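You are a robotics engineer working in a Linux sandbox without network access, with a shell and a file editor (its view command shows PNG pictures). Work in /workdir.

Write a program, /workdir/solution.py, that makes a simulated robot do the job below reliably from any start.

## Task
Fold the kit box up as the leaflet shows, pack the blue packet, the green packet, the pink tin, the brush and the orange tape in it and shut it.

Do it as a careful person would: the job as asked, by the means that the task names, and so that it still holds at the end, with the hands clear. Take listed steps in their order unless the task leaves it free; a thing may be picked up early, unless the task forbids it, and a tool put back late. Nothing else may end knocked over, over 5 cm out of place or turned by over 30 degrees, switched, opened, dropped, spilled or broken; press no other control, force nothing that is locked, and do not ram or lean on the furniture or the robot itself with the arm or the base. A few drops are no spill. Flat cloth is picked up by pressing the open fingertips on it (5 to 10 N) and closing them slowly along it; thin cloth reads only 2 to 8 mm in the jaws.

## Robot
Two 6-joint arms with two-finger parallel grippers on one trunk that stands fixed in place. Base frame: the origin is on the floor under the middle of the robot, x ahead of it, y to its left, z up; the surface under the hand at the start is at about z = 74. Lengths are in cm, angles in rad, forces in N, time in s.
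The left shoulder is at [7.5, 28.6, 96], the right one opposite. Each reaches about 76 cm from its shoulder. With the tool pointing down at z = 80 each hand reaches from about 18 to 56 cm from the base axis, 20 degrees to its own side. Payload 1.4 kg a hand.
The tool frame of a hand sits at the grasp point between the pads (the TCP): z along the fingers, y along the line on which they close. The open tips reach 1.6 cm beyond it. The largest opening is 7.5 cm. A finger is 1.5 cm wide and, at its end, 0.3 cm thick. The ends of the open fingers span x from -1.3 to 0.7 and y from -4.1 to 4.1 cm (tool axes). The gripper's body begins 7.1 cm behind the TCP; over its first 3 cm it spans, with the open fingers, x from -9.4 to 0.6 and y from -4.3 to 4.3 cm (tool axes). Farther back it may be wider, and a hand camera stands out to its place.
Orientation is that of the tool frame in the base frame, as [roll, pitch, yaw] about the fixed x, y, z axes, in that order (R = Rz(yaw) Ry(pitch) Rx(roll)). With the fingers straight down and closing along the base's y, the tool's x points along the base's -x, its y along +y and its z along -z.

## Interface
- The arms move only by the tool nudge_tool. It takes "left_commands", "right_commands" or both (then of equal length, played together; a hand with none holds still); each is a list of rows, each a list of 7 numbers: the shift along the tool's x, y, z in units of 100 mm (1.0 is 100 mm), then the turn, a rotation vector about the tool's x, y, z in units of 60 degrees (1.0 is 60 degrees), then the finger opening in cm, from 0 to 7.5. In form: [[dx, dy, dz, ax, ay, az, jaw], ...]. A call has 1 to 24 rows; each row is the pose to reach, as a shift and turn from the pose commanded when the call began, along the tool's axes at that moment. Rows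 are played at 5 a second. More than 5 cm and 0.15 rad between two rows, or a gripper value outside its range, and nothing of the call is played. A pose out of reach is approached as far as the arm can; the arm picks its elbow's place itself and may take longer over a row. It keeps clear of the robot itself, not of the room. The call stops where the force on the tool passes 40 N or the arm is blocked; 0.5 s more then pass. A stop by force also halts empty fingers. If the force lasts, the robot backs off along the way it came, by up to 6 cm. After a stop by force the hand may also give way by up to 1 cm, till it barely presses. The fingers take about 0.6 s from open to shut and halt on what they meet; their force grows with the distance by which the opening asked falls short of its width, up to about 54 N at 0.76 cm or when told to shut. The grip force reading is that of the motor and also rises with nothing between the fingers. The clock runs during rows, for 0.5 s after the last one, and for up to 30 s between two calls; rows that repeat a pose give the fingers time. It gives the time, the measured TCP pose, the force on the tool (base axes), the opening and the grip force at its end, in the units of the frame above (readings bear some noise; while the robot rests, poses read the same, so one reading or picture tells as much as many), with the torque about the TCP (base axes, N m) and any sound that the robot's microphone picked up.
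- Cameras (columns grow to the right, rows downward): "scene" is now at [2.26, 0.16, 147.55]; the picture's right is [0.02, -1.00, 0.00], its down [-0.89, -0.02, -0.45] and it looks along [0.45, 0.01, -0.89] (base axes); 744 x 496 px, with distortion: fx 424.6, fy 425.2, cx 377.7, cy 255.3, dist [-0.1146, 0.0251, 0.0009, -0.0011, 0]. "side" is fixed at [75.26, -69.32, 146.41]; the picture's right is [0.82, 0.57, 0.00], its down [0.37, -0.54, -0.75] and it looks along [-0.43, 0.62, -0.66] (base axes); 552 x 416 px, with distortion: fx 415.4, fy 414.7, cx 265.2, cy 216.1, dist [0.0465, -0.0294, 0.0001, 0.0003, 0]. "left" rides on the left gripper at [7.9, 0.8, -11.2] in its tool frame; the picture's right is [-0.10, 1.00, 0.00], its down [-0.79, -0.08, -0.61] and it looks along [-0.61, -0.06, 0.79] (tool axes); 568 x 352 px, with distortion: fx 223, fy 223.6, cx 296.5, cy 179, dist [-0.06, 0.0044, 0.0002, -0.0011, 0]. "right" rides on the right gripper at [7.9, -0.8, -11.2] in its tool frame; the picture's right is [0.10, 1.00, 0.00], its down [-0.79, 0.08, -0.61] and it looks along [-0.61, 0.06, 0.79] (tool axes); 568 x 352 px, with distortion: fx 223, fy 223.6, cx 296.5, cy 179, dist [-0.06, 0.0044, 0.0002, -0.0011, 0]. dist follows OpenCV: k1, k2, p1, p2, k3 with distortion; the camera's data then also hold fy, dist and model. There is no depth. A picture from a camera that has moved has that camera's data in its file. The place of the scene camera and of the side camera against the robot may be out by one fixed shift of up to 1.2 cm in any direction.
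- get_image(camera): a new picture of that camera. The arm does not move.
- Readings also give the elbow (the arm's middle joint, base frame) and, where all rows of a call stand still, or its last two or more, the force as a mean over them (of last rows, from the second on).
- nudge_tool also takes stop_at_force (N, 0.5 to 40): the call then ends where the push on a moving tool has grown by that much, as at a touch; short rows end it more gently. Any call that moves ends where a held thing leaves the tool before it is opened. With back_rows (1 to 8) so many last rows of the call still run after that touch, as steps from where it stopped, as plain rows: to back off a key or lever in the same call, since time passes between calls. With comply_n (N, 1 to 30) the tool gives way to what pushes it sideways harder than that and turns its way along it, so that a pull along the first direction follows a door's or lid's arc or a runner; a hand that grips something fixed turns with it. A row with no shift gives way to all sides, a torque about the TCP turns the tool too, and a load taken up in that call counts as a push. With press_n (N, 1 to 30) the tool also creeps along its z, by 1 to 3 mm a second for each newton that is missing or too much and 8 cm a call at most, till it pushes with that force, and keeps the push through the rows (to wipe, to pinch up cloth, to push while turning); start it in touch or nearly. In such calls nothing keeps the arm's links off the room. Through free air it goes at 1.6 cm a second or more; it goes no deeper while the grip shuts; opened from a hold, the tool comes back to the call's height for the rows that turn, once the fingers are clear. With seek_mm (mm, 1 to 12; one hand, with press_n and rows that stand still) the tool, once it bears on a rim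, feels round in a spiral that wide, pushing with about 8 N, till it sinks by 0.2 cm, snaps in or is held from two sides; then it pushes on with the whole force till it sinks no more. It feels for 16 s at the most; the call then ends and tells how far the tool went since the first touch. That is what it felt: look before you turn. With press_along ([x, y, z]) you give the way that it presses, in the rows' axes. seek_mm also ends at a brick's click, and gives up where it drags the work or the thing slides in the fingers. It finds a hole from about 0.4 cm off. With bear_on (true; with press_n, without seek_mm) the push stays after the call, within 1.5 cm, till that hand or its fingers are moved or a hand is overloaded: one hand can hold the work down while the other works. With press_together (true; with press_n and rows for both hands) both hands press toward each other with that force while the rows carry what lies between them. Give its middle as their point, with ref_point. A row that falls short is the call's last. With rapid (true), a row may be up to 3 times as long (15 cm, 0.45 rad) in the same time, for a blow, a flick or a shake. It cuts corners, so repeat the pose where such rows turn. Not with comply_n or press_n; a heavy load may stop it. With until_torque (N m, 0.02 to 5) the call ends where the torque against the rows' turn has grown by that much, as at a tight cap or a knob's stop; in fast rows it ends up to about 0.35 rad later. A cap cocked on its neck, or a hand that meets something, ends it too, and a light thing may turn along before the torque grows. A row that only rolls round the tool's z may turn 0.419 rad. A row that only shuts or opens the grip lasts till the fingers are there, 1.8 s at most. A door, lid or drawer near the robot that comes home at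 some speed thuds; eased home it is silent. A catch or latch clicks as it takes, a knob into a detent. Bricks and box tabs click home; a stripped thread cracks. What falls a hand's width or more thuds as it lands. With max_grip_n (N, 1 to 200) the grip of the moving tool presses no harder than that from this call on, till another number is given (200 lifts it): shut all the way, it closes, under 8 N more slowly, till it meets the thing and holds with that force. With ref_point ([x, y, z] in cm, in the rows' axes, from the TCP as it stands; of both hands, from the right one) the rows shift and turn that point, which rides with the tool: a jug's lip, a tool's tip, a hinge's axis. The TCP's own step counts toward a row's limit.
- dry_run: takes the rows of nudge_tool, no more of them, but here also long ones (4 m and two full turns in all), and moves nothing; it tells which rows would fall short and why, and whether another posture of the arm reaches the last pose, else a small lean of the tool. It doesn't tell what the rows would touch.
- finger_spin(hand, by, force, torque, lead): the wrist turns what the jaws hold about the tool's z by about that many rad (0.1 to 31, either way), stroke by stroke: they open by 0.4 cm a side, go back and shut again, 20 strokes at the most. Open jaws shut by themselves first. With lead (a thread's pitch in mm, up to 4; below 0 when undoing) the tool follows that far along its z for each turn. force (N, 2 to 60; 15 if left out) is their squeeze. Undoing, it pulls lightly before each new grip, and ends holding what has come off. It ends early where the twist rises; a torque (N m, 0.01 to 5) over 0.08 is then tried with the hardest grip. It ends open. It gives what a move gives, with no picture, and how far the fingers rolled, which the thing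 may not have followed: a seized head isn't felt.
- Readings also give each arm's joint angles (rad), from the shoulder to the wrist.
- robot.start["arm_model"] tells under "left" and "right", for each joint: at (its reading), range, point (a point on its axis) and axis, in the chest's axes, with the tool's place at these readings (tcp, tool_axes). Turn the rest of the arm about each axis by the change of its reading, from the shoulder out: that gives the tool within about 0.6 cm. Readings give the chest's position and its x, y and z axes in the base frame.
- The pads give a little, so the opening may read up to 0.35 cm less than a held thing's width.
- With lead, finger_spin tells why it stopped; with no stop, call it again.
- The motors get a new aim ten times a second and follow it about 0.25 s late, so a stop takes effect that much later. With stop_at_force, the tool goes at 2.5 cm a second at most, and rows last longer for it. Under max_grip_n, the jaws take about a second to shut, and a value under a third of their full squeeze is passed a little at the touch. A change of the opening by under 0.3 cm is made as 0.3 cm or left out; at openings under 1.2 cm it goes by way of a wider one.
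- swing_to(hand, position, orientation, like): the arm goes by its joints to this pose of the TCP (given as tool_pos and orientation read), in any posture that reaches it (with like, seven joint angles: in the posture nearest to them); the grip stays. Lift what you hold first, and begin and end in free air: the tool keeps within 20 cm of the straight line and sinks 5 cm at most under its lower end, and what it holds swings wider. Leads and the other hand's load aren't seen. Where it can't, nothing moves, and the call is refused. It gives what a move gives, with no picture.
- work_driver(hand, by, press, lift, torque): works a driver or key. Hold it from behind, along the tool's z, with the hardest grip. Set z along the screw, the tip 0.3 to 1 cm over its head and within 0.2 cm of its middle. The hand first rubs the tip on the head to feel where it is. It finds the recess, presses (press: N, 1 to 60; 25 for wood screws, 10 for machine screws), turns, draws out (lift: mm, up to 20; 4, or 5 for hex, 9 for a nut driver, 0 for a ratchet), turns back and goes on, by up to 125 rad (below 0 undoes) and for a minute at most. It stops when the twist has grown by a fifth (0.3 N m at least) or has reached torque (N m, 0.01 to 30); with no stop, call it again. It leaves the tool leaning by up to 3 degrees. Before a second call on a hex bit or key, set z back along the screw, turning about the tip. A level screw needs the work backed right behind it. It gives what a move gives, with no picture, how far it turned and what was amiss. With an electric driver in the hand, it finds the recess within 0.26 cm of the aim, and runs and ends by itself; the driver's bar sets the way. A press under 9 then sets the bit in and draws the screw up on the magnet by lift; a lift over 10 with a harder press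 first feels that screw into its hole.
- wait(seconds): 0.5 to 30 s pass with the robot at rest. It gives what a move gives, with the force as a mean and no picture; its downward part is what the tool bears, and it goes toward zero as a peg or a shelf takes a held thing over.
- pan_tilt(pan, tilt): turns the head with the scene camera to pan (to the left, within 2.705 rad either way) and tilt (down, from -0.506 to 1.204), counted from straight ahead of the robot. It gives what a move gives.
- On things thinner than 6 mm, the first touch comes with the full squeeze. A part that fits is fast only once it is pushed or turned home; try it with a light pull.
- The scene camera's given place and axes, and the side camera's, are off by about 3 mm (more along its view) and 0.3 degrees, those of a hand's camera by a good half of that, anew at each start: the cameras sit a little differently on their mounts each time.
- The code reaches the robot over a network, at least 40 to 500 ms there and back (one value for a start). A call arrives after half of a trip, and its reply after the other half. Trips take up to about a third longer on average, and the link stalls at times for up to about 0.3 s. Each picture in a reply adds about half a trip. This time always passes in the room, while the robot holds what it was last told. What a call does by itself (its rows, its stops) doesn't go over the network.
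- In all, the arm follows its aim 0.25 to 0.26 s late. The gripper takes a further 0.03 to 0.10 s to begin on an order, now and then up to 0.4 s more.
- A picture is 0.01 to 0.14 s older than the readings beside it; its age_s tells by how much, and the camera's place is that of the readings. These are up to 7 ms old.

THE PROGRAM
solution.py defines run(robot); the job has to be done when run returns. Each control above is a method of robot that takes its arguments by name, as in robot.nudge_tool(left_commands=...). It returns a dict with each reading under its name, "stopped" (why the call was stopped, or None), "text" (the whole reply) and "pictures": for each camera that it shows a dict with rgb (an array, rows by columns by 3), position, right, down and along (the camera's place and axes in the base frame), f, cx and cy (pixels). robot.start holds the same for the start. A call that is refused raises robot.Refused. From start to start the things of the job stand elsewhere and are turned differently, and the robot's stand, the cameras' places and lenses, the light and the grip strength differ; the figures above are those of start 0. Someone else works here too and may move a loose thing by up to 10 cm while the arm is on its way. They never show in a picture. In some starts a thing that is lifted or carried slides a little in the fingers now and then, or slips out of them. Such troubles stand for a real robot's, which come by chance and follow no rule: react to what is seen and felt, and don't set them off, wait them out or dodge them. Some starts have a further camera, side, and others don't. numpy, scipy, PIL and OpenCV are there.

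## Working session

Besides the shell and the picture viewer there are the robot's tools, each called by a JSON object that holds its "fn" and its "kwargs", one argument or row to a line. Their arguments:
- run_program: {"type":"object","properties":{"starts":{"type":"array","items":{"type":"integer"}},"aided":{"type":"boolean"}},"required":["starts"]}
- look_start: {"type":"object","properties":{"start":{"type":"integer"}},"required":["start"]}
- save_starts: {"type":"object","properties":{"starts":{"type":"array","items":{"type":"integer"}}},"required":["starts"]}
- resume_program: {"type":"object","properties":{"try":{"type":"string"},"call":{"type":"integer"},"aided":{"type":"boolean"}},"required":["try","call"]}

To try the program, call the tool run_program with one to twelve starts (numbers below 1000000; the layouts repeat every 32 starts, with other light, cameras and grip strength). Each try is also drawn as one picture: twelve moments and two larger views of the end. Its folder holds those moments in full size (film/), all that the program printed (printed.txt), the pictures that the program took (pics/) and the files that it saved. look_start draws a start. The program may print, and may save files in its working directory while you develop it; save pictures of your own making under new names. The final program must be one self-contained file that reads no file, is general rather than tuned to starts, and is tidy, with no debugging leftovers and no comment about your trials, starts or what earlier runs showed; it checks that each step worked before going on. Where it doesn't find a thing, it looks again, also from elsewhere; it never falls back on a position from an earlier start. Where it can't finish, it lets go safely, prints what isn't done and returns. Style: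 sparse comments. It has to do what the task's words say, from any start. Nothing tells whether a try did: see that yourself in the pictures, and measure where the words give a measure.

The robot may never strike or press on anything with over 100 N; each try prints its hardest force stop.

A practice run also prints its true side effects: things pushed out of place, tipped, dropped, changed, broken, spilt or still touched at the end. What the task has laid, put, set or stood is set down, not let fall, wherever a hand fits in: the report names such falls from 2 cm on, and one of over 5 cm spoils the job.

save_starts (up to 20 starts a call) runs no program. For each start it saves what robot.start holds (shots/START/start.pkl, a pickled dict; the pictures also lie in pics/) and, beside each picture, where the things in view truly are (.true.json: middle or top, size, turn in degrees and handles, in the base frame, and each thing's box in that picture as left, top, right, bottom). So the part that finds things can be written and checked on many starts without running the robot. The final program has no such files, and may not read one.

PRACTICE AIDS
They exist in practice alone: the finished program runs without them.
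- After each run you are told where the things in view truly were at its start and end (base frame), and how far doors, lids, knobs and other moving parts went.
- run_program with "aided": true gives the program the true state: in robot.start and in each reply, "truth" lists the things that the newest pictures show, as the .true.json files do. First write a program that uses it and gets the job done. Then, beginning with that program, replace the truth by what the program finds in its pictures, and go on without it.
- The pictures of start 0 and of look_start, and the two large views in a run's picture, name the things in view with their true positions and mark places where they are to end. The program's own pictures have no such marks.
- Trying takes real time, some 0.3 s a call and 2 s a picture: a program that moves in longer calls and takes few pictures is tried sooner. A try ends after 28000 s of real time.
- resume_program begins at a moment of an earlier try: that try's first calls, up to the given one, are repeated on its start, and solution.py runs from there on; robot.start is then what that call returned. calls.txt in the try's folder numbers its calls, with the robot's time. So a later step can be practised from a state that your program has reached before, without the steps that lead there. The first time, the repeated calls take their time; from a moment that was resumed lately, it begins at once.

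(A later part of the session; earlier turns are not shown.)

```bash
cd /workdir; cat src/a_base.py src/b_reach.py src/c_arm.py src/d_box.py
```

```text
import re

import numpy as np
import cv2
from scipy.spatial.transform import Rotation

DEG = np.pi / 180
EX, EY, EZ = np.eye(3)
HANDS = ('left', 'right')
OTHER = dict(left='right', right='left')
TABLE = 74.
TIP = np.array([0.05, 0., 1.6])


class Trouble(Exception):
    """A step that did not work."""


def vec(*a):
    return np.array(a, float)


def norm(v):
    return np.linalg.norm(v, axis=-1)


def unit(v):
    v = np.asarray(v, float)
    return v / norm(v)[..., None]


def dot(a, b):
    return (a * b).sum(-1)


def cross(a, b):
    a, b = np.asarray(a, float), np.asarray(b, float)
    return a[..., [1, 2, 0]] * b[..., [2, 0, 1]] - a[..., [2, 0, 1]] * b[..., [1, 2, 0]]


def along(amount, direction):
    return np.asarray(amount, float)[..., None] * direction


def turned(R, v):
    return (R @ np.asarray(v, float)[..., None])[..., 0]


def skew(a):
    return cross(np.eye(3), np.asarray(a, float)[..., None, :])


def spin(axis, angle):
    K, a = skew(axis), np.asarray(angle, float)[..., None, None]
    return np.eye(3) + np.sin(a) * K + (1 - np.cos(a)) * (K @ K)


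def rotv(v):
    v = np.asarray(v, float)
    if v.ndim == 1:
        return cv2.Rodrigues(v)[0]
    return spin(v / (norm(v)[..., None] + 1e-12), norm(v))


def logr(R):
    w = vec(R[2, 1] - R[1, 2], R[0, 2] - R[2, 0], R[1, 0] - R[0, 1]) / 2
    s, c = np.sqrt(w @ w), (R[0, 0] + R[1, 1] + R[2, 2] - 1) / 2
    if c < -0.9:
        return Rotation.from_matrix(R).as_rotvec()
    return w * (np.arctan2(s, c) / s if s > 1e-9 else 1.)


def frame(z, x):
    z, x = np.broadcast_arrays(unit(z), np.asarray(x, float))
    x = unit(x - along(dot(z, x), z))
    return np.stack([x, cross(z, x), z], -1)


def wrap(a, period=2 * np.pi):
    return (a + period / 2) % period - period / 2


def grid(*values):
    """Every combination of the values, one flat array for each."""
    return [a.ravel() for a in np.meshgrid(*[np.asarray(v, float) for v in values], indexing='ij')]


# ---------------------------------------------------------------- reach and clearance

LOW, HIGH = vec(-2.58, -1.54, .3, -1.54, .03, -2.06), vec(3.02, 2.06, 3.05, 1.54, 3.11, 2.06)
# x, y, z, radius, share of the jaw's opening in y
BALLS = np.array([[-4.4, 0, -12, 3.2, 0], [7.9, 0, -11.2, 2.2, 0], [3, 0, -12, 1, 0], [-4.4, 0, -16.7, 3.6, 0]] +
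                 [[x, y * s, z, r, k * s] for s in (1, -1) for x, y, z, r, k in
                  ((-1.2, 2.6, -8.6, 2.5, 0), (-7.6, 2.6, -8.6, 2.5, 0), (-1.3, .8, -2.8, 1.9, .5),
                   (-1.2, 1.3, -5.8, 2, .5), (-5.2, 1.3, -5.8, 2, .5))])
RADII = np.r_[BALLS[:, 3], 4.2, 4.5, 4, 4.5, 6.5, 7]
HULL = np.array([[7.9, 0, -11.2, 2.8, 0], [-4.4, 0, -16.7, 4, 0]] +
                [[x, y * s, z, r, k * s] for s in (1, -1) for x, y, z, r, k in
                 ((-9.4, 4.3, -7.1, 1, 0), (.6, 4.3, -7.1, 0, 0), (-8, 2.8, -5.8, .5, .5), (.7, 2.8, -5.8, 0, .5))])


def pitched(out, angle):
    return along(np.sin(angle), out) + along(np.cos(angle), EZ)


def on_hand(table, tip, R, jaw):
    local = table[:, :3] - TIP + along(np.asarray(jaw)[..., None] * table[:, 4], EY)
    return tip[..., None, :] + local @ np.swapaxes(R, -1, -2)


def posture(side, tip, R):
    """Nominal joint angles, spare reach (cm) and points on the forearm for arrays of fingertip poses."""
    z, x = R[..., 2], R[..., 0]
    w = tip - 4.41 * x - 18.25 * z
    turn = np.arctan2(w[..., 1] - 30 * side, w[..., 0] - 6)
    out = along(np.cos(turn), EX) + along(np.sin(turn), EY)
    n = cross(EZ, out)
    pitch = np.arctan2(dot(z, out), z[..., 2]) % (2 * np.pi)
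    link = pitched(out, pitch)
    wrist, shoulder = w - 7.39 * link, vec(6, 30 * side, 96) + 2 * out
    a, b = dot(wrist - shoulder, out), wrist[..., 2] - 96
    d = np.hypot(a, b)
    bend = np.arccos(np.clip((d * d - 26.4 ** 2 - 25.22 ** 2) / (2 * 26.4 * 25.22), -1, 1))
    lift = np.arctan2(a, b) - np.arctan2(25.22 * np.sin(bend), 26.4 + 25.22 * np.cos(bend))
    inward = cross(n, link)
    q = np.stack([-side * turn, lift, bend + .242, pitch - lift - bend - .242,
                  np.pi / 2 + side * np.arcsin(np.clip(dot(z, n), -1, 1)),
                  -side * np.arctan2(dot(cross(inward, x), z), dot(inward, x))], -1)
    spare = np.minimum(51.3 - d, 20 * np.minimum(q - LOW, HIGH - q).min(-1))
    elbow = shoulder + 26.4 * pitched(out, lift)
    return q, spare, np.stack([w - 5 * inward] + [wrist + (elbow - wrist) * t for t in (0, .25, .5, .75, 1)], -2)


def tip_pose(side, q):
    """The inverse of posture."""
    turn, lift, bend, pitch, yaw, roll = np.moveaxis(q, -1, 0)
    out = along(np.cos(turn), EX) + along(-side * np.sin(turn), EY)
    n, link = cross(EZ, out), pitched(out, lift + bend + pitch)
    z = along(np.sin(yaw), link) - along(side * np.cos(yaw), n)
    x = turned(spin(z, -side * roll), cross(n, link))
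    w = vec(6, 30 * side, 96) + 2 * out + 26.4 * pitched(out, lift) + 25.22 * pitched(out, lift + bend - .242) + 7.39 * link
    return w + 4.41 * x + 18.25 * z, frame(z, x)


def covering(tip, R, jaw, forearm):
    return np.concatenate([on_hand(BALLS, tip, R, jaw), forearm], -2)


def plate_gap(balls):
    return (np.hypot(np.maximum(balls[..., 0] - 16, 0), np.maximum(balls[..., 2] - 90, 0)) - RADII).min(-1) - 1


def arm_gap(balls, others):
    """Gap between arrays of covered arms and one list of covered arms."""
    others, radii = others.reshape(-1, 3), np.resize(RADII, others.size // 3)
    square = dot(balls, balls)[..., None] + dot(others, others) - 2 * balls @ others.T
    return ((np.sqrt(np.maximum(square, 0)) - radii).min(-1) - RADII).min(-1)


def floor_gap(tip, R, jaw):
    return (on_hand(HULL, tip, R, jaw)[..., 2] - HULL[:, 3]).min(-1) - TABLE


def hand_gap(tip, R, jaw, points):
    """A lower bound of the distance from the hand to the nearest of the points."""
    x, y, z = np.moveaxis((points - tip[..., None, :]) @ R, -1, 0)
    y, back = abs(y), -z
    wide = y - np.asarray(jaw)[..., None] / 2
    finger = np.maximum.reduce([x - .65, (-x - .65 - back) * .71, -x - 8, -wide, (wide - .3 - .34 * back) * .95, z, back - 8.7])
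    body = np.maximum.reduce([x - .6, -x - 9.4, y - 4.3, 8.7 - back, back - 22])
    camera = np.maximum.reduce([x - 10.2, -x, y - 2.8, 10.4 - back, back - 15.5])
    return np.minimum(np.minimum(finger, body), camera).min(-1, initial=99.)


def strained(tip, R, force):
    """Roughly the pose to command so that the fingertips push with that force; and the wrist's twist."""
    lever = R @ vec(4.41, 0, 21.1)
    twist = cross(lever, force) / 900
    return tip + cross(twist, lever) + .2 * force, rotv(twist) @ R, norm(twist)


def leanings(limit, step=10, rolls=24):
    """Tool orientations that point down within so many degrees."""
    a, b, roll = grid(*[np.arange(-limit, limit + 1, step)] * 2, np.arange(rolls) * 2 * np.pi / rolls)
    return (rotv((along(a, EX) + along(b, EY)) * DEG) @ spin(EZ, roll) @ frame(-EZ, -EX))[np.hypot(a, b) <= limit + 3]


def key(tip, R, jaw=0., force=(0, 0, 0), moment=(0, 0, 0)):
    """A waypoint: fingertip pose, opening and the push that the hand is to exert there."""
    return [np.asarray(v, float) for v in (tip, R, jaw, force, moment)]


class Stroke:
    """Alternative runs of waypoints, as arrays over (alternative, waypoint)."""

    def __init__(self, keys, cost=0., end=0., **traits):
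        shapes = ((3,), (3, 3), (), (3,), (3,))
        n = np.broadcast_shapes((1,), *[v.shape[:v.ndim - len(s)] for k in keys for v, s in zip(k, shapes)])
        self.tip, self.R, self.jaw, self.force, self.moment = (
            np.stack([np.broadcast_to(k[i], n + s) for k in keys], 1) for i, s in enumerate(shapes))
        self.cost, self.end, self.index = np.zeros(n) + cost, np.zeros(n) + end, np.arange(n[0])
        self.__dict__.update(traits)

    def only(self, chosen):
        new = Stroke.__new__(Stroke)
        new.__dict__ = {name: v[chosen] for name, v in self.__dict__.items()}
        return new

    def moved(self, R, t):
        new = self.only(slice(None))
        new.tip, new.R, new.force, new.moment = self.tip @ R.T + t, R @ self.R, self.force @ R.T, self.moment @ R.T
        return new

    def keys(self, i=0):
        return [key(*k) for k in zip(self.tip[i], self.R[i], self.jaw[i], self.force[i], self.moment[i])]

    def balls(self, side):
        poses = (self.tip, self.R), strained(self.tip, self.R, self.force)[:2]
        return np.concatenate([covering(tip, R, self.jaw, posture(side, tip, R)[2]) for tip, R in poses], 1)


# ---------------------------------------------------------------- arms

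JOINTS = [0, 1, 3, 4, 5, 6]
STIFF = vec(80, 80, 80, 10, 10, 10)                      # N m / rad
DRAG, LOAD_DRAG = vec(.42, .42, .36, .11, .115, .115), 0.15
FLEX = vec(.04, .04, .03, .42, .35, .35) * DEG           # rad / N m, beyond the encoders
PLAY = vec(.16, .07, .02, .03, .08, .06) * DEG


class Arm:
    """Kinematics of one arm and a model of its soft joints."""

    def __init__(self, name, start):
        m, chest = start['arm_model'][name], np.array(start['chest position'])
        self.name, self.side = name, 1 if name == 'left' else -1
        self.q0 = np.array(m['at'])[JOINTS]
        self.lo, self.hi = np.array(m['range'])[JOINTS].T
        self.points = np.array(m['point'])[JOINTS] + chest
        self.axes = np.array([unit(m['axis'][j]) for j in JOINTS])
        self.gens = [(skew(a), skew(a) @ skew(a)) for a in self.axes]
        self.p0 = np.array(m['tcp']) + chest
        self.R0 = Rotation.from_matrix(np.array(m['tool_axes']).T).as_matrix()
        self.offset = np.zeros(6)
        self.read(start)
        self.cmd = self.q.copy()
        self.aim = self.fk(self.q)[:2]
        self.jaw = self.width
        self.rub = np.zeros(6)
        self.force = np.zeros(6)
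        self.goal = None
        self.way = self.q.copy()
        self.lost = False

    def fk(self, q):
        R, t = np.eye(3), np.zeros(3)
        P, A = np.empty((6, 3)), np.empty((6, 3))
        d = q - self.q0
        s, c = np.sin(d), 1 - np.cos(d)
        for i, (K, KK) in enumerate(self.gens):
            P[i], A[i] = R @ self.points[i] + t, R @ self.axes[i]
            R = R + R @ (s[i] * K + c[i] * KK)
            t = P[i] - R @ self.points[i]
        return R @ self.p0 + t, R @ self.R0, P, A

    def ik(self, p, R, q, steps=40):
        """Joint angles for a TCP pose, and what is left of the error in cm."""
        q = np.array(q, float)
        for _ in range(steps):
            pc, Rc, P, A = self.fk(q)
            e = np.concatenate([p - pc, 20 * logr(R @ Rc.T)])
            if e @ e < 1e-5:
                break
            J = np.vstack([cross(A, pc - P).T, 20 * A.T])
            d = np.linalg.solve(J.T @ J + np.eye(6) * min(4., .05 + e @ e), J.T @ e)
            new = np.clip(q + d * min(1., .5 / max(abs(d).max(), 1e-9)), self.lo, self.hi)
            if abs(new - q).max() < 1e-5:
                break
            q = new
        return q, float(np.sqrt(e @ e))

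    def read(self, reply):
        p = np.array(reply[self.name + '_tool_pos'])
        R = Rotation.from_euler('xyz', reply[self.name + '_orientation']).as_matrix()
        self.q = self.ik(p, R, np.array(reply[self.name + '_joint angles'])[JOINTS])[0]
        self.width, self.squeeze = reply[self.name + '_grip_width'], reply[self.name + '_finger_force']

    def planned(self):
        p, R = self.fk(self.way)[:2]
        return p + R @ TIP, R

    def balls(self):
        poses = self.planned(), (self.aim[0] + self.aim[1] @ TIP, self.aim[1])
        return np.array([covering(tip, R, self.jaw, posture(self.side, tip, R)[2]) for tip, R in poses])

    def lose_track(self, cmd):
        self.cmd, self.aim, self.goal = cmd, self.fk(cmd)[:2], None
        self.force = np.zeros(6)
        self.way, self.lost = self.true_q(), True

    def torques(self, q, force):
        """Joint torques of the arm's weight and of a push by the tool."""
        p, R, P, A = self.fk(q)
        mass = vec(0, 1.2, 1., .45, .35, .6) * 9.8
        at = np.array([P[0], (P[1] + P[2]) / 2, (P[2] + P[3]) / 2, P[4], P[5], p + R @ vec(-4, 0, -8)])
        moment = np.cumsum((mass[:, None] * at)[::-1], 0)[::-1] - np.cumsum(mass[::-1])[::-1, None] * P
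        weight = (cross(moment, -EZ) * A).sum(1) / 100
        return weight, (cross(A, p + R @ TIP - P) @ force[:3] + A @ force[3:]) / 100

    def hidden(self, q, force, rub):
        """True joint angles minus read ones."""
        weight, push = self.torques(q, force)
        return self.offset + FLEX * (weight - push) - PLAY * rub

    def true_q(self):
        return self.q + self.hidden(self.q, self.force, self.rub)

    def pose(self):
        p, R = self.fk(self.true_q())[:2]
        return p + R @ TIP, R

    def lag(self):
        """Joint torques that the motors exert beyond the arm's weight."""
        return (self.cmd - self.q) * STIFF

    def felt(self):
        """The push of the tool, as the joints' deflection shows it."""
        p, R, P, A = self.fk(self.q)
        weight, push = self.torques(self.q, self.force)
        drag = DRAG + LOAD_DRAG * abs(push - weight)
        J = cross(A, p + R @ TIP - P) / 100 / drag[:, None]
        return np.linalg.lstsq(J, self.lag() / drag - self.rub, rcond=None)[0]

    def commands(self, track):
        """Motor aims for a list of (true joint angles, push): deflection and friction are added in."""
        out, last, rub = [], self.q if self.goal is None else self.goal, self.rub
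        for theta, force in track:
            weight, push = self.torques(theta, force)
            q = theta - self.offset - FLEX * (weight - push)
            rub = np.clip(rub + (q - last) / (0.12 * DEG), -1, 1)
            last = q
            drag = DRAG + LOAD_DRAG * abs(push - weight)
            out.append(np.clip(q + PLAY * rub + (push + rub * drag) / STIFF, self.lo + .004, self.hi - .004))
        self.rub, self.goal, self.force, self.way = rub, last, np.array(track[-1][1], float), track[-1][0]
        return out


# ---------------------------------------------------------------- the box

# Box frame: u across, v from the front wall toward the lid, z up from the table.
CARD = .3


def sprung(angle):
    """Where a crease comes to rest after it was folded so far."""
    return .6 * (angle - 20)


def both_sides(half):
    return half + [(-u, v) for u, v in half[::-1]]


def panel_table():
    """name: parent, middle of the crease, outward direction, outline; all as the blank lies flat."""
    table = {
        'base': (None, (0, 0), (0, 1), both_sides([(10.15, -9.15), (10.15, 9.15)])),
        'front': ('base', (0, -9.15), (0, -1), both_sides([(10.2, -14.2), (10.2, -9.15)])),
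        'top': ('front', (0, -14.2), (0, -1), both_sides([(9.85, -14.9), (9.85, -14.2)])),
        'inner': ('top', (0, -14.9), (0, -1), both_sides([(9.55, -19.82), (9.85, -14.9)])),
        'back': ('base', (0, 9.15), (0, 1), both_sides([(10.2, 9.15), (10.2, 14.2)])),
        'lid': ('back', (0, 14.2), (0, 1), both_sides([(9.7, 14.2), (9.7, 31.55)])),
        'flap': ('lid', (0, 31.55), (0, 1), both_sides([(9.4, 31.55), (8.15, 35.92)]))}
    ear = [(10.5, 8.8), (15.05, 8.8), (15.05, 12.8), (13.9, 14.7), (10.5, 14.7)]
    wing = [(9.7, 15.), (11.6, 16.05), (13.1, 18.), (14.05, 19.6), (14.05, 29.5), (9.7, 31.05)]
    for s, tag in ((1, '+'), (-1, '-')):
        def mirrored(points, t=1):
            return [(s * u, t * v) for u, v in points][::s * t]
        table['side' + tag] = 'base', (10.15 * s, 0), (s, 0), mirrored([(10.15, -8.8), (15.2, -8.8), (15.2, 8.8), (10.15, 8.8)])
        table['front ear' + tag] = 'side' + tag, (12.8 * s, -8.8), (0, -1), mirrored(ear, -1)
        table['back ear' + tag] = 'side' + tag, (12.8 * s, 8.8), (0, 1), mirrored(ear)
        table['wing' + tag] = 'lid', (9.7 * s, 24.5), (s, 0), mirrored(wing)
    return table


class Panel:
    def __init__(self, parent, crease, out, outline):
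        self.parent, self.crease, self.out = parent, vec(*crease, CARD / 2), vec(*out, 0)
        self.axis = cross(self.out, EZ)
        self.corners = np.array([(u, v, CARD / 2) for u, v in outline])
        self.length = ((self.corners - self.crease) @ self.out).max()
        self.rim = np.vstack([np.linspace(a, b, int(norm(b - a) / 1.2) + 1, endpoint=False)
                              for a, b in zip(self.corners, np.roll(self.corners, -1, 0))])


PANELS = {name: Panel(*row) for name, row in panel_table().items()}


def panel_frames(angle):
    """For each panel the motion (R, t) that takes it from lying flat to its place in the box frame."""
    frames = {'base': (np.eye(3), np.zeros(3))}
    for name, panel in PANELS.items():
        if panel.parent:
            Q, (R, t) = rotv(along(angle[name] * DEG, panel.axis)), frames[panel.parent]
            frames[name] = R @ Q, t + turned(R, panel.crease - Q @ panel.crease)
    return frames


def placement(pose):
    return rotv(EZ * pose[2]), vec(pose[0], pose[1], TABLE)


def family(name):
    return [name] + [n for child, panel in PANELS.items() if panel.parent == name for n in family(child)]


class Box:
    def __init__(self, pose):
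        self.pose = np.array(pose, float)
        self.angle = dict.fromkeys(PANELS, 0.)

    def angles(self):
        return np.array([list(self.angle.values())])

    def rims(self, skip=(), **angles):
        """Points on the panels' outlines, in the box frame."""
        frames = panel_frames({**self.angle, **angles})
        return np.vstack([PANELS[n].rim[:0 if n in skip else None] @ R.T + t for n, (R, t) in frames.items()])

    def raised(self, skip=(), **angles):
        points = self.rims(skip, **angles)
        return points[points[:, 2] > 1.2]

    def world(self, points, pose=None):
        R, t = placement(self.pose if pose is None else pose)
        return points @ R.T + t

    def local(self, points):
        R, t = placement(self.pose)
        return (points - t) @ R
```

```bash
cd /workdir; cat src/e_rig.py src/f_eyes.py
```

```text
# ---------------------------------------------------------------- moving

def badness(margins):
    return np.exp(-margins.clip(-20)).sum(1) + 25 * (margins.min(1) < 0)


class Plan:
    """The alternative of a stroke that a hand is to play."""

    def __init__(self, arm, stroke, i, score, margin):
        self.arm, self.hand, self.stroke = arm, arm.name, stroke.only([i])
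        self.keys, self.index, self.score, self.margin = stroke.keys(i), stroke.index[i], score, margin

    def balls(self):
        return self.stroke.balls(self.arm.side)[0]


class Rig:
    """Both arms: playing waypoints, choosing among strokes and travelling clear of things."""

    def __init__(self, robot):
        self.robot = robot
        self.arms = {hand: Arm(hand, robot.start) for hand in HANDS}
        self.room, self.box = Room(), None
        self.random = np.random.default_rng(0)
        self.heard, self.last, self.failures = '', None, []

    def note(self, reply):
        for arm in self.arms.values():
            arm.read(reply)
        self.heard += reply['text']
        return reply

    def play(self, arm, aims, jaws, hold=1, **options):
        rows = []
        for aim, last, jaw in zip(aims, [arm.cmd] + aims, jaws):
            (p0, R0), (p1, R1) = arm.fk(last)[:2], arm.fk(aim)[:2]
            n = int(max(norm(p1 - p0) / 4.5, norm(logr(R0.T @ R1)) / .135)) + 1
            rows += [(last + (aim - last) * i / n, float(np.clip(jaw, 0, 7.5))) for i in range(1, n + 1)]
        rows += rows[-1:] * hold
        for i in range(0, len(rows), 24):
            (p0, R0), commands = arm.aim, []
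            for arm.cmd, arm.jaw in rows[i:i + 24]:
                p, R = arm.aim = arm.fk(arm.cmd)[:2]
                commands.append([*(R0.T @ (p - p0) / 10), *(logr(R0.T @ R) / (60 * DEG)), arm.jaw])
            reply = self.note(self.robot.nudge_tool(**{arm.name + '_commands': commands}, **options))
            if reply['stopped']:
                for each in self.arms.values():
                    each.lose_track(each.q)
                raise Trouble(f"the {arm.name} arm {reply['stopped']}")
            short = re.search(r'out of reach[^:]*: row (\d+)', reply['text'])
            if short:
                arm.lose_track(rows[i + int(short[1]) - 1][0])
                raise Trouble(f'the {arm.name} arm fell short')

    def move(self, arm, keys, step=2., **options):
        """Go through waypoints in straight lines."""
        theta, (p0, R0), push0, jaw0 = arm.way, arm.planned(), arm.force, arm.jaw
        track, jaws = [], []
        for p, R, jaw, force, moment in keys:
            push, turn = np.r_[force, moment], logr(R0.T @ R)
            n = int(max(norm(p - p0) / step, norm(turn) / min(.11, step * .06), norm(force - push0[:3]) / 4)) + 1
            for t in np.arange(1, n + 1) / n:
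                Rt = R0 @ rotv(turn * t)
                theta = arm.ik(p0 + (p - p0) * t - Rt @ TIP, Rt, theta)[0]
                track.append((theta, push0 + (push - push0) * t))
                jaws.append(jaw0 + (jaw - jaw0) * t if jaw > 0 else 0.)
            p0, R0, push0, jaw0 = p, R, push, jaw
        self.play(arm, arm.commands(track), jaws, **options)

    def settle(self, arm, waypoint, bias, limit):
        """Go to a waypoint against an unknown load; gives how far beyond it the arm had to aim."""
        for again in range(4):
            self.move(arm, [key(waypoint[0] + bias, *waypoint[1:])], step=1.)
            better = np.clip(bias + waypoint[0] - arm.pose()[0], -limit, limit)
            if norm(better - bias) < .25:
                break
            bias = better
        return bias

    def grip(self, arm, jaw, force=200, hold=2):
        self.play(arm, [arm.cmd], [jaw], hold=hold, max_grip_n=force)
        return arm.width

    def obstacles(self, skip=()):
        points = [self.box.world(self.box.raised(skip))] if self.box else []
        return np.vstack(points + [self.room.loose(skip)])

    def shunned(self, hand, stroke):
        """What it costs each alternative to resemble one that has failed."""
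        return sum(4 * np.exp(-norm(stroke.tip[:, 0] - f.keys[0][0]) / 4 - norm(norm(stroke.R[:, 0] - f.keys[0][1])) / .4)
                   for f in self.failures if f.hand == hand)

    def choose(self, stroke, points=None, others=None, hands=HANDS, paired=False):
        """The best alternative of a stroke, by its margins to the arm's limits and to things."""
        best = None
        for hand in hands:
            arm, s = self.arms[hand], stroke
            tip, R, twist = strained(s.tip, s.R, s.force)
            q, spare = posture(arm.side, s.tip, s.R)[:2]
            jump = abs(np.diff(q, axis=1)).max((1, 2), initial=0)
            M = np.c_[np.minimum(spare, posture(arm.side, tip, R)[1]).min(1) - 1, (.22 - twist.max(1)) * 40, (1.3 - jump) * 6,
                      2 * floor_gap(s.tip, s.R, s.jaw).min(1), self.room.footing(s.tip, s.R, s.jaw, s.force)]
            cost = s.cost + self.shunned(hand, s)
            rank = badness(M) + cost
            order = np.argsort(rank)
            for first in range(0, len(order), 250):
                keep = order[first:first + 250]
                if best and rank[keep[0]] > min(best.score, 30):
                    break
                part = s.only(keep)
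                balls = part.balls(arm.side)
                planned = balls[:, :s.tip.shape[1]]
                margins = [M[keep], 2 * plate_gap(balls).min(1) - .4, self.room.gap(planned).min(1),
                           planned[..., len(BALLS):, 2].min((1, 2)) - TABLE - 5]
                if points is not None:
                    margins.append(2 * hand_gap(part.tip, part.R, part.jaw, points).min(1))
                if paired:
                    margins.append(np.min([arm_gap(balls[:, k], other) for k, other in enumerate(others[:s.tip.shape[1]])], 0) - 2.5)
                elif others is not None:
                    margins.append(arm_gap(balls, others).min(1) - 3)
                margins = np.column_stack(margins)
                score = badness(margins) + cost[keep]
                i = score.argmin()
                if best is None or score[i] < best.score:
                    best = Plan(arm, part, i, score[i], margins[i].min())
                    best.margins = margins[i]
        return best

    def clearances(self, arm, q, jaw, points, carried):
        tip, R = tip_pose(arm.side, q)
        forearm = posture(arm.side, tip, R)[2]
        balls = covering(tip, R, jaw, forearm)
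        low = np.minimum(floor_gap(tip, R, jaw), tip[..., 2] - abs(R[..., 2, 1]) * jaw / 2 - TABLE)
        gaps = [plate_gap(balls) + 1, self.room.gap(balls), arm_gap(balls, self.arms[OTHER[arm.name]].balls()) - 2,
                low - 1 - carried, hand_gap(tip - carried * EZ, R, jaw, points), hand_gap(tip, R, jaw, points),
                np.maximum(norm(forearm[..., :2] - vec(2, 0)) - 12, 10 - forearm[..., 0]).min(-1)]
        return np.stack(gaps, -1)

    def travel(self, arm, goal, carried=0., speed=.13):
        """Go by the joints to a waypoint, round whatever is in the way."""
        tip, R, jaw = goal[:3]
        start, end = arm.way, arm.ik(tip - R @ TIP, R, posture(arm.side, tip, R)[0])[0]
        wide, points = max(jaw, arm.width), self.obstacles()
        ends = self.clearances(arm, np.array([start, end]), wide, points, carried)

        def samples(route):
            legs = [np.linspace(a, b, int(abs(b - a).max() / speed) + 2)[1:] for a, b in zip(route, route[1:])]
            return np.vstack(legs)

        def lifted(q, by):
            return q - by * vec(0, 1, 0, -.5, 0, 0)

        best = None
        for attempt in range(120):
            if attempt < 4:
                by = .12 * attempt
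                route = [start, lifted(start, by), lifted(end, by), end] if by else [start, end]
            else:
                noise = self.random.normal(size=(2, 6)) * vec(.2, .2, .2, .3, .3, .3) * min(2., attempt / 30)
                share = self.random.uniform(0, .4, 2)
                vias = np.array([start + (end - start) * share[0], end + (start - end) * share[1]])
                route = [start, *np.clip(lifted(vias, self.random.uniform(0, .45)) + noise, LOW + .1, HIGH - .1), end]
            q = samples(route)
            need = np.minimum.reduce([np.full((len(q), 1), 2.) + 0 * ends[0]] +
                                     [e - .2 + 3 * abs(q - at).max(1)[:, None] for e, at in zip(ends, (start, end))])
            slack = (self.clearances(arm, q, wide, points, carried) - need).min()
            if best is None or slack > best[0]:
                best = slack, q
            if slack > 0:
                break
        if best[0] < -1.2:
            raise Trouble(f'no free way for the {arm.name} arm')
        self.play(arm, arm.commands([(q, np.zeros(6)) for q in best[1]]), [jaw] * len(best[1]))

    def park(self, arm, others=None):
        """Draw an arm back, clear of where the other one is and is going."""
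        turn, reach = grid((-10, 5, 20, 35, 50), (21, 26))
        out = along(np.cos(turn * DEG), EX) + along(arm.side * np.sin(turn * DEG), EY)
        stroke = Stroke([key(vec(6, 30 * arm.side, 97) + along(reach, out), frame(.2 * out - EZ, -out), arm.jaw)],
                        cost=abs(turn - 35) / 50 + reach / 100)
        there = self.arms[OTHER[arm.name]].balls()
        plan = self.choose(stroke, others=there if others is None else np.vstack([there, others]), hands=[arm.name])
        if norm(arm.planned()[0] - plan.keys[0][0]) > 1:
            self.travel(arm, plan.keys[0])

    def begin(self, plan):
        self.park(self.arms[OTHER[plan.hand]], plan.balls())
        self.last = plan
        self.travel(plan.arm, plan.keys[0])

    def withdraw(self, arm, jaw=None):
        """Let go, back away from the work and take up the thread after a stop."""
        for attempt in range(3):
            try:
                tip, R = arm.pose()
                jaw = min(7.5, 2 * arm.width + 2.5) if jaw is None else jaw
                if tip[2] < TABLE + 20 and attempt < 2:
                    self.move(arm, [key(tip, R, arm.jaw)])
                    self.grip(arm, jaw)
                    back, up, inward = grid((0, 2, 4.5), (0, 3, 6), (0, 3, 6))
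                    away = tip - along(back, R[:, 2])
                    end = away + along(up, EZ) + along(inward, unit((vec(6, 30 * arm.side, 0) - tip) * vec(1, 1, 0)))
                    stroke = Stroke([key(away, R, jaw), key(end, R, jaw)], cost=9 - back - .7 * up + .2 * inward)
                    self.move(arm, self.choose(stroke, others=self.arms[OTHER[arm.name]].balls(), hands=[arm.name]).keys)
                if arm.lost:
                    q, (p, R) = arm.q.copy(), arm.fk(arm.q)[:2]
                    self.note(self.robot.swing_to(hand=arm.name, position=list(p), like=list(np.insert(q, 2, 0)),
                                                  orientation=list(Rotation.from_matrix(R).as_euler('xyz'))))
                    arm.cmd, arm.aim, arm.goal, arm.lost = q, (p, R), None, False
                return
            except (Trouble, self.robot.Refused):
                continue


# ---------------------------------------------------------------- watching the box

MOUNT = np.r_[[.13] * 3, [.17 * DEG] * 3]
UNKNOWN = np.r_[[DEG] * 6, [.6] * 3, [.3 * DEG] * 3, [2 * DEG] * 6, MOUNT, [2 * DEG] * 6, MOUNT]
UNSTEADY = np.r_[vec(.1, .1, .1, .3, .3, .3) * DEG, MOUNT / 6]
GROUPS = [['side+'], ['side-'], ['front', 'top', 'inner'], ['back', 'lid'], ['wing+'], ['wing-'], ['flap']] + [[n] for n in NAMES if 'ear' in n]
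FIXED = .1                                               # the doubt, in degrees, about a crease that cannot move


class Eyes(Rig):
    """Keeps the box's pose and angles, and the errors of the cameras and joints, fitted to the pictures."""

    def __init__(self, robot):
        super().__init__(robot)
        self.tally = {camera: np.zeros((160, 160)) for camera in CAMERAS}
        self.error, self.spread = np.zeros(36), np.diag(UNKNOWN ** 2)
        self.doubt, self.pressed, self.tucked = dict.fromkeys(PANELS, FIXED), set(), False

    def view(self, camera, reply=None):
        picture = (reply or self.robot.get_image(camera=camera))['pictures'][camera]
        return View(camera, picture, self.arms, self.tally[camera], self.error.reshape(3, 12)[CAMERAS.index(camera)])

    def expect(self, name, angle, doubt=15.):
        self.box.angle[name], self.doubt[name] = angle, doubt

    def probes(self, view):
        """Points that should look like card (1) or not (-1), on the panels whose angles are sure."""
        sure = ~KIN[[self.doubt[name] > (3 if name in ('back', 'lid') else 8) for name in NAMES]].any(0)
        outline = Outline(view, self.box.pose, self.box.angles(), np.flatnonzero(sure[OWNER])[::2])
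        point, normal, free = outline.point[0], outline.normal[0], outline.free[0]
        points = [point[~free][::2]] + [point[free] + k * normal[free] for k in (-.3, -1.2, .3, 1.2)]
        return np.vstack(points), np.repeat((.6, 1, 1, -1, -1), [len(p) for p in points])

    def locate(self, views, shift):
        """Search for the box's pose within about so many cm; gives how well the best one fits."""
        probes = [(view, self.box.local(points), signs) for view in views for points, signs in [self.probes(view)]]
        spread, old = shift * vec(1, 1, .04), self.box.pose

        def score(poses):
            return sum(view.likeness(placed(points, poses), 0) @ signs for view, points, signs in probes) - dot(*[(poses - old) / spread] * 2)

        crowd = old + spread * self.random.normal(size=(int(150 * shift), 3))
        self.box.pose, best = search(score, np.vstack([old, crowd]), spread * .8 / shift ** .5, self.random)
        return best

    def align(self, view):
        """A first guess of the errors of a hand that is not calibrated yet."""
        (points, signs), own = self.probes(view), np.repeat(CAMERAS, 12) == view.camera
        root = np.linalg.cholesky(self.spread[own][:, own])

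        def score(draws):
            twist = draws @ (view.twists @ root).T
            return view.likeness((points - view.C - twist[:, None, :3]) @ rotv(twist[:, 3:]) + view.C, 0) @ signs - dot(draws, draws) / 2

        return own * np.tile(root @ search(score, self.random.normal(size=(600, 12)), .5, self.random, 8)[0], 3)

    def scan(self, views, group, expected):
        """Try other angles for a group of creases; gives how far that changed them."""
        index, doubt = [NAMES.index(name) for name in group], np.array([self.doubt[name] for name in group])
        old, chosen = self.box.angles(), np.flatnonzero(KIN[index[0]][OWNER])[::2]
        low, high = -50 if 'ear' in group[0] else -10 if 'lid' in group else -3, 112

        def score(values):
            angles = np.repeat(old, len(values), 0)
            angles[:, index] = values
            far = dot(*[(values - expected[index]) / np.maximum(doubt, 4)] * 2)
            return (sum(Outline(view, self.box.pose, angles, chosen).support(2 if view.arm else 1) for view in views)
                    - 4 * np.log(1 + far / 2) - 99 * ((values < low) | (values > high)).any(1))

        if len(group) == 1:
            crowd, rounds = np.arange(low, high, 3.)[:, None], 1
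        else:
            draws = self.random.normal(size=(300 if doubt.max() > 5 else 60, len(group)))
            draws[::2] *= 2.5
            crowd, rounds = np.clip(expected[index] + np.maximum(doubt, 3) * draws, low, high), 3
        best = search(score, np.vstack([old[0, index], crowd]), 3., self.random, rounds)[0]
        self.box.angle.update(zip(group, best))
        return abs(best - old[0, index]).max()

    def refine(self, views, angles, guess):
        """Fit everything to the edges; also gives the share of the box's contour that is seen where it should be."""
        n, noise = len(NAMES), np.zeros(12 * len(views))
        x, mean = np.r_[self.box.pose, guess, self.box.angles()[0], noise], np.r_[self.box.pose, self.error, angles, noise]
        doubt = np.maximum(list(self.doubt.values()), np.minimum(abs(self.box.angles()[0] - angles), 10))
        known = np.diag(np.r_[.7, .7, .03, UNKNOWN, doubt, np.tile(UNSTEADY, len(views))] ** -2.)
        known[3:39, 3:39] = np.linalg.inv(self.spread)
        for reach in (5, 4, 3, 2):
            angles, rows = x[None, 39:39 + n], []
            R, t = (a[0] for a in stacked_frames(x[:3], angles))
            axes, creases = turned(R, [p.axis for p in PANELS.values()]), turned(R, [p.crease for p in PANELS.values()]) + t
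            for k, view in enumerate(views):
                lasting, passing = 3 + 12 * CAMERAS.index(view.camera) + np.arange(12), 39 + n + 12 * k + np.arange(12)
                view.place(x[lasting] + x[passing])
                outline = Outline(view, x[:3], angles)
                (offset, clarity), point, normal = outline.offsets(reach + 2 * bool(view.arm)), outline.point[0], outline.normal[0]
                J, contour = np.zeros((len(point), len(x))), outline.free[0] & ~HINGED
                J[:, :3] = np.c_[normal[:, :2], cross(point - vec(*x[:2], 0), normal)[:, 2]]
                J[:, lasting] = J[:, passing] = -np.c_[normal, cross(point - view.C, normal)] @ view.twists
                J[:, 40:39 + n] = (dot(cross(axes, point[:, None] - creases), normal[:, None]) * KIN.T[OWNER])[:, 1:] * DEG
                sigma = np.hypot(outline.scale[0], np.where(contour, .06, .13))
                rows.append((J / sigma[:, None], offset / sigma, clarity, contour))
            J, offset, clarity, contour = (np.concatenate(a) for a in zip(*rows))
            step = np.zeros(len(x))
            for width in np.maximum(reach / vec(1.5, 2.5, 3.5), 1.2):
                weight = .4 * np.clip(clarity, 0, 1.5) * (clarity > .15) / (1 + ((offset - J @ step) / width) ** 2) ** 2
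                total = known + J.T @ (J * weight[:, None])
                step = np.linalg.solve(total, J.T @ (weight * offset) - known @ (x - mean))
            x = x + step
        seen = contour & (abs(clarity) > .3)
        return x, np.linalg.inv(total), ((clarity > .3) & (abs(offset - J @ step) < 2))[seen].sum() / (seen.sum() + 5)

    def fit(self, views, shift, learn=False):
        """Update the box, and if wanted the errors, from pictures; gives whether they agree with the result."""
        pose, angles, guess = self.box.pose, self.box.angles()[0], self.error
        self.locate(views[:1] if learn else views, shift)
        for view in views[1:] if learn else ():
            guess = guess + self.align(view)
        free = [name for name in NAMES if self.doubt[name] > FIXED]
        for again in range(3):
            change = max([self.scan(views, group, angles) for group in GROUPS if set(group) & set(free)], default=0)
            if again and change < 7:
                break
            x, spread, self.share = self.refine(views, angles, guess)
            self.box.pose = x[:3]
            self.box.angle.update({name: x[39 + NAMES.index(name)] for name in free})
        if self.share < .6:
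            self.box.pose, self.box.angle = pose, dict(zip(NAMES, angles))
            return False
        for name in free:
            i = 39 + NAMES.index(name)
            self.expect(name, np.clip(x[i], -55, 115), spread[i, i] ** .5 + FIXED)
        if learn:
            self.error, self.spread = x[3:39], spread[3:39, 3:39]
            for arm, error in zip(self.arms.values(), self.error.reshape(3, 12)[1:, :6]):
                arm.way, arm.offset = arm.way + error - arm.offset, error
        return True

    def glance(self, hand=None, shift=1.5, learn=False):
        """Look with the head and a hand; gives whether the box was made out."""
        self.doubt = {name: np.hypot(doubt, 1.5 * (doubt > FIXED)) for name, doubt in self.doubt.items()}
        self.views = [self.view(camera) for camera in ('scene', hand) if camera]
        if not (self.fit(self.views, shift, learn) or self.fit(self.views, 7, learn)):
            return False
        self.room.items.update(self.room.spot(self.views[0], self.box, self.random))
        return True

    def look(self, hand=None, shift=1.5):
        if not self.glance(hand, shift):
            raise Trouble('the box is not seen where it should be')

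    def viewpoint(self, arm, target, tilt=.3, roll=0.):
        """Take a hand to about the target, its camera looking outward from there."""
        shoulder = vec(6, 30 * arm.side, target[2])
        out, (back, up, share) = unit(target - shoulder), grid((0, 3, 6, 10, 15), (0, 3, 7), (1, .5))
        R = rotv(cross(out, EZ) * tilt) @ spin(EZ, roll * share * arm.side) @ frame(-EZ, -out)
        stroke = Stroke([key(target - along(back, out) + along(up, EZ), R, 3.)], (back + up) / 4 - share)
        self.begin(self.choose(stroke, self.obstacles(), hands=[arm.name]))

    def stand_back(self):
        for arm in sorted(self.arms.values(), key=lambda arm: -arm.planned()[0][2]):
            self.park(arm)

    def review(self):
        """Look from wherever it takes to make out the box again."""
        self.stand_back()
        if self.glance(shift=6):
            return
        self.doubt = {name: 20. if doubt > FIXED else doubt for name, doubt in self.doubt.items()}
        for arm in self.arms.values():
            self.viewpoint(arm, vec(self.box.pose[0] - 6, self.box.pose[1] + 10 * arm.side, TABLE + 18))
            if self.glance(arm.name, 4):
                return

    def find_blank(self):
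        self.room.survey(self.view('scene', self.robot.start), self.random)
        self.stand_back()
        for pan, tilt in ((0, 1.07), (0, .9), (.3, 1.07), (-.3, 1.07)):
            self.robot.pan_tilt(pan=pan, tilt=tilt)
            view, guesses = self.view('scene'), []
            for x, y, yaw in zip(*grid([43], (-12, 12), (0, np.pi))):
                self.box = Box((x, y, yaw))
                guesses.append((self.locate([view], 9), tuple(self.box.pose)))
            self.box = Box(max(guesses)[1])
            if self.room.survey(view, self.random) and self.glance(learn=True):
                return
        raise Trouble('the blank and the leaflet are not found')

    def calibrate(self):
        """Both hands look at the flat blank from several sides, which shows the errors of their joints."""
        for arm in self.arms.values():
            good = 0
            for x, y, z, tilt, roll in ((-4, 16, 16, .2, 0), (-6, 13, 12, .3, 1.1), (6, 14, 14, .6, -.9), (-8, 18, 10, 0, -.5),
                                        (-10, -3, 12, .3, .6), (-2, 3, 11, .5, -.4), (-8, 8, 18, .1, .3), (0, 10, 15, .3, -.2)):
                if good < 6:
                    self.viewpoint(arm, self.box.world(8 * EY) + vec(x, y * arm.side, z), tilt, roll)
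                    good += self.glance(arm.name, learn=True)
            if good < 3:
                raise Trouble(f'the {arm.name} camera does not make out the blank')
```

```bash
cd /workdir; cat src/x_aid.py src/x_main.py; cat mk.sh; cat /tmp/full.py /tmp/sub.py
```

```text
import pickle, os, glob, time
np.set_printoptions(precision=1, suppress=True, linewidth=200)
import builtins
def print(*a):
    with open('log.txt', 'a') as f: builtins.print(*a, file=f)
TRUE = {'front': 'front wall', 'top': 'wall top', 'inner': 'inner wall', 'back': 'back wall', 'lid': 'lid', 'flap': 'lid flap'}
for _t, _w in (('+', 'right'), ('-', 'left')):
    TRUE.update({'side' + _t: _w + ' side', 'front ear' + _t: _w + ' front ear', 'back ear' + _t: _w + ' back ear', 'wing' + _t: _w + ' lid wing'})
SHORT = {n: ''.join(w[0] for w in n.split())+(n[-1] if n[-1] in '+-' else n[1:3]) for n in TRUE}


SEEN = {}


class Spy:
    def __init__(s, robot):
        s.r, s.start, s.Refused, s.n, s.T, s.clock, s.fresh = robot, robot.start, robot.Refused, 0, {}, robot.start['clock'], {}
        s.take(robot.start)

    def take(s, r):
        s.clock = r.get('clock', s.clock)
        s.P = (getattr(s, 'P', None) if 'P' in s.__dict__ else [])[-3:] + [(c, {**{k: v for k, v in p.items() if k != 'rgb'}, 'n': s.n}) for c, p in (r.get('pictures') or {}).items()]
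        for t in r.get('truth', []): s.T[t['name']] = t; s.fresh[t['name']] = s.n

    def __getattr__(s, name):
        def call(**k):
            r = getattr(s.r, name)(**k); s.n += 1; s.take(r)
            if name == 'nudge_tool':
                s.reply = r
                odd = [l for l in r['text'].split('\n') if not l.startswith(('left_', 'right_', 'chest', 'head', 'clock', 'truth', 'stops so far')) and 'joints allow' not in l and l]
                if odd: print('   ', s.n, ' / '.join(odd)[:400])
            return r
        return call

    def pics(s, n): return dict(s.P[-n:])

    def angles(s):
        A = {n: s.T['kit box ' + w]['now'] for n, w in TRUE.items() if 'kit box ' + w in s.T}
        if 'lid' in A and 'centre' in s.T['kit box lid'] and s.fresh['kit box lid'] >= s.fresh.get('kit box back wall', -1) and s.T['kit box lid']['centre'][2] > 75:
            p = Box(s.pose()).local(vec(*s.T['kit box lid']['centre'])); l = A['lid'] * DEG
            A['back'] = (np.arctan2(p[2] - .15, p[1] - 9.15) - np.arctan2(8.68 * np.sin(l), 5.05 + 8.68 * np.cos(l))) / DEG
        return A

    def pose(s):
        b = s.T['kit box']; return vec(*b['centre'][:2], b['yaw'] * DEG)


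class Dev:
    def log(self, what, plan, *more):
        T, E = self.robot.angles(), dict(self.box.angle)
        if not T: T = E
        for X in (T, E):
            if 'top' in X and 'inner' in X: X['inner'] += X.pop('top')
        new = [n for n, a in T.items() if n in E and (abs(a - SEEN.get(n, (0, 0))[0]) > 2.5 or abs(E[n] - SEEN.get(n, (0, 0))[1]) > 4)]
        A = ' '.join('%s %.0f%s%.0f' % (SHORT[n], E[n], '/' if self.robot.n - self.robot.fresh.get('kit box ' + TRUE[n], 0) < 4 else '~', T[n]) for n in new)
        SEEN.update({n: (T[n], E[n]) for n in new})
        p = self.box.pose / vec(1, 1, DEG); e = p - self.robot.pose() / vec(1, 1, DEG) if 'kit box' in self.robot.T else 0 * p; e[2] = wrap(e[2], 360)
        print('%d %.0fs' % (self.robot.n, self.robot.clock), what, plan and '%s m%.1f' % (plan.hand[0], plan.margin), *[round(float(m), 2) if isinstance(m, float) else m for m in more],
              '|', p.round(), e if abs(e / (1, 1, 4)).max() > .3 else '', 'sh%.2f' % self.share if self.share < .8 else '', A)

    def play(self, arm, aims, jaws, hold=1, **options):
        try:
            return super().play(arm, aims, jaws, hold, **options)
        finally:
            r = self.robot.reply; F = np.array(r[arm.name + '_contact_force'])
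            if norm(F) > 15 or norm(arm.force[:3]) > 10:
                with open('forces.txt', 'a') as f: builtins.print(self.robot.n, arm.name[0], 'plan', arm.force[:3], 'read', F, 'felt', arm.felt(), 'q', arm.q, 'tip', arm.pose()[0], 'z', arm.pose()[1][:, 2], 'w %.1f' % arm.width, r['stopped'] or '', file=f)

    def glance(self, hand=None, shift=1.5, learn=False):
        D = dict(arms={h: dict(a.__dict__) for h, a in self.arms.items()}, prior=(self.box.pose.copy(), dict(self.box.angle)), doubt=dict(self.doubt), shift=shift, learn=learn,
                 error=self.error, spread=self.spread, room={k: v for k, v in self.room.__dict__.items() if k not in ('bare', 'maps')})
        ok = super().glance(hand, shift, learn)
        D.update(pics=self.robot.pics(len(self.views)), T=dict(self.robot.T), fresh=dict(self.robot.fresh), fit=(self.box.pose.copy(), dict(self.box.angle), self.share, ok), items=dict(self.room.items))
        if not ok: print('   not seen', self.robot.n, '%.2f' % self.share)
        pickle.dump(D, open('look%04d.pkl' % self.robot.n, 'wb'))
        return ok

    def checkpoint(self, label):
        state = {k: v for k, v in self.__dict__.items() if k not in ('robot', 'arms', 'box', 'room', 'last', 'failures', 'views')}
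        D = dict(state=state, arms={h: a.__dict__ for h, a in self.arms.items()}, box=self.box.__dict__, room={k: v for k, v in self.room.__dict__.items() if k != 'maps'}, T=self.robot.T, n=self.robot.n, label=label,
                 start={k: v for k, v in self.robot.start.items() if k != 'pictures'})
        self.note(self.robot.wait(seconds=.5)); D['n'] = self.robot.n; D['clock'] = self.robot.clock; D['tip'] = self.arms['left'].q.copy()
        if not os.environ.get('MOCK'): pickle.dump(D, open('/workdir/ck/%s_%s.pkl' % (os.path.basename(os.getcwd()), label), 'wb'))
        print('checkpoint', label, 'call', self.robot.n)


def resumed(Job, robot):
    spy = Spy(robot)
    if robot.start['clock'] < 1: return Job(spy), None
    for f in sorted(glob.glob('/workdir/ck/*.pkl'))[::-1]:
        D = pickle.load(open(f, 'rb'))
        if abs(D['clock'] - robot.start['clock']) < .06 and abs(np.array(robot.start['left_joint angles'])[JOINTS] - D['tip']).max() < .01:
            spy.start = D['start']; job = Job(spy); job.__dict__.update(D['state']); job.box = Box(vec(0, 0, 0)); job.box.__dict__.update(D['box']); job.room.__dict__.update(D['room'])
            for h in HANDS: job.arms[h].__dict__.update(D['arms'][h])
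            spy.T = {**D['T'], **spy.T}; spy.fresh = dict.fromkeys(spy.T, 0); spy.n = D['n']; print('resumed', f)
            return job, D['label']
    raise RuntimeError('no checkpoint %s' % robot.start['clock'])





class Trial(Dev, Job):
    pass


def run(robot):
    job, at = resumed(Trial, robot)
    def cal():
        job.find_blank(); job.calibrate(); r = job.room
        job.log('cal', None, vec(r.near, r.far, r.right, r.left), r.leaflet / vec(1, 1, DEG), {n[:5]: round(float(norm(p[:2] - job.robot.T[n]['centre'][:2])), 1) if n in job.robot.T else 0 for n, p in r.items.items()})
    steps = [('cal', cal)] + job.fold_up() + [('pack', job.pack_all), ('shut', job.shut)]
    first = [n for n, f in steps].index(at) + 1 if at else 0
    for n, f in steps[first:]:
        f(); job.checkpoint(n)
    job.stand_back(); print('cpu %.0f' % time.process_time())
#!/bin/bash
cd /workdir/src; cat a_base.py b_reach.py c_arm.py d_box.py d_view.py d_room.py e_rig.py f_eyes.py g_strokes.py h_fold.py i_pack.py j_shut.py x_aid.py ${1:-x_main.py} > ../solution.py; cd ..; python3 -c "import solution"
import sys,time,pickle; sys.path.insert(0,'/workdir'); sys.path.insert(0,'/tmp')
_t=open('/tmp/ev.py').read().replace("'a_base b_reach c_arm d_box d_view d_room e_rig f_eyes'","'a_base b_reach c_arm d_box d_view d_room e_rig f_eyes g_strokes h_fold i_pack j_shut'").replace('job=Eyes(','job=Job(')
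exec(_t)
def state(run,n,s=27):
    D=look(run,n); job=Job(Fake(cam.start(s))); job.box=Box(D['fit'][0]); job.box.angle=dict(D['fit'][1]); job.room.__dict__.update(D['room']); job.room.items=dict(D['items']); job.error,job.spread=D['error'],D['spread']
    for h in HANDS: job.arms[h].__dict__.update(D['arms'][h])
    job.log=lambda *a: None
    return job,D
def sub(path, old, new, count=1):
    s = open(path).read()
    assert old in s, (path, old)
    open(path, 'w').write(s.replace(old, new, count))
H, G, B, M, E, D, C = ['/workdir/src/' + f for f in ('h_fold.py', 'g_strokes.py', 'b_reach.py', 'x_main.py', 'e_rig.py', 'd_box.py', 'c_arm.py')]
```

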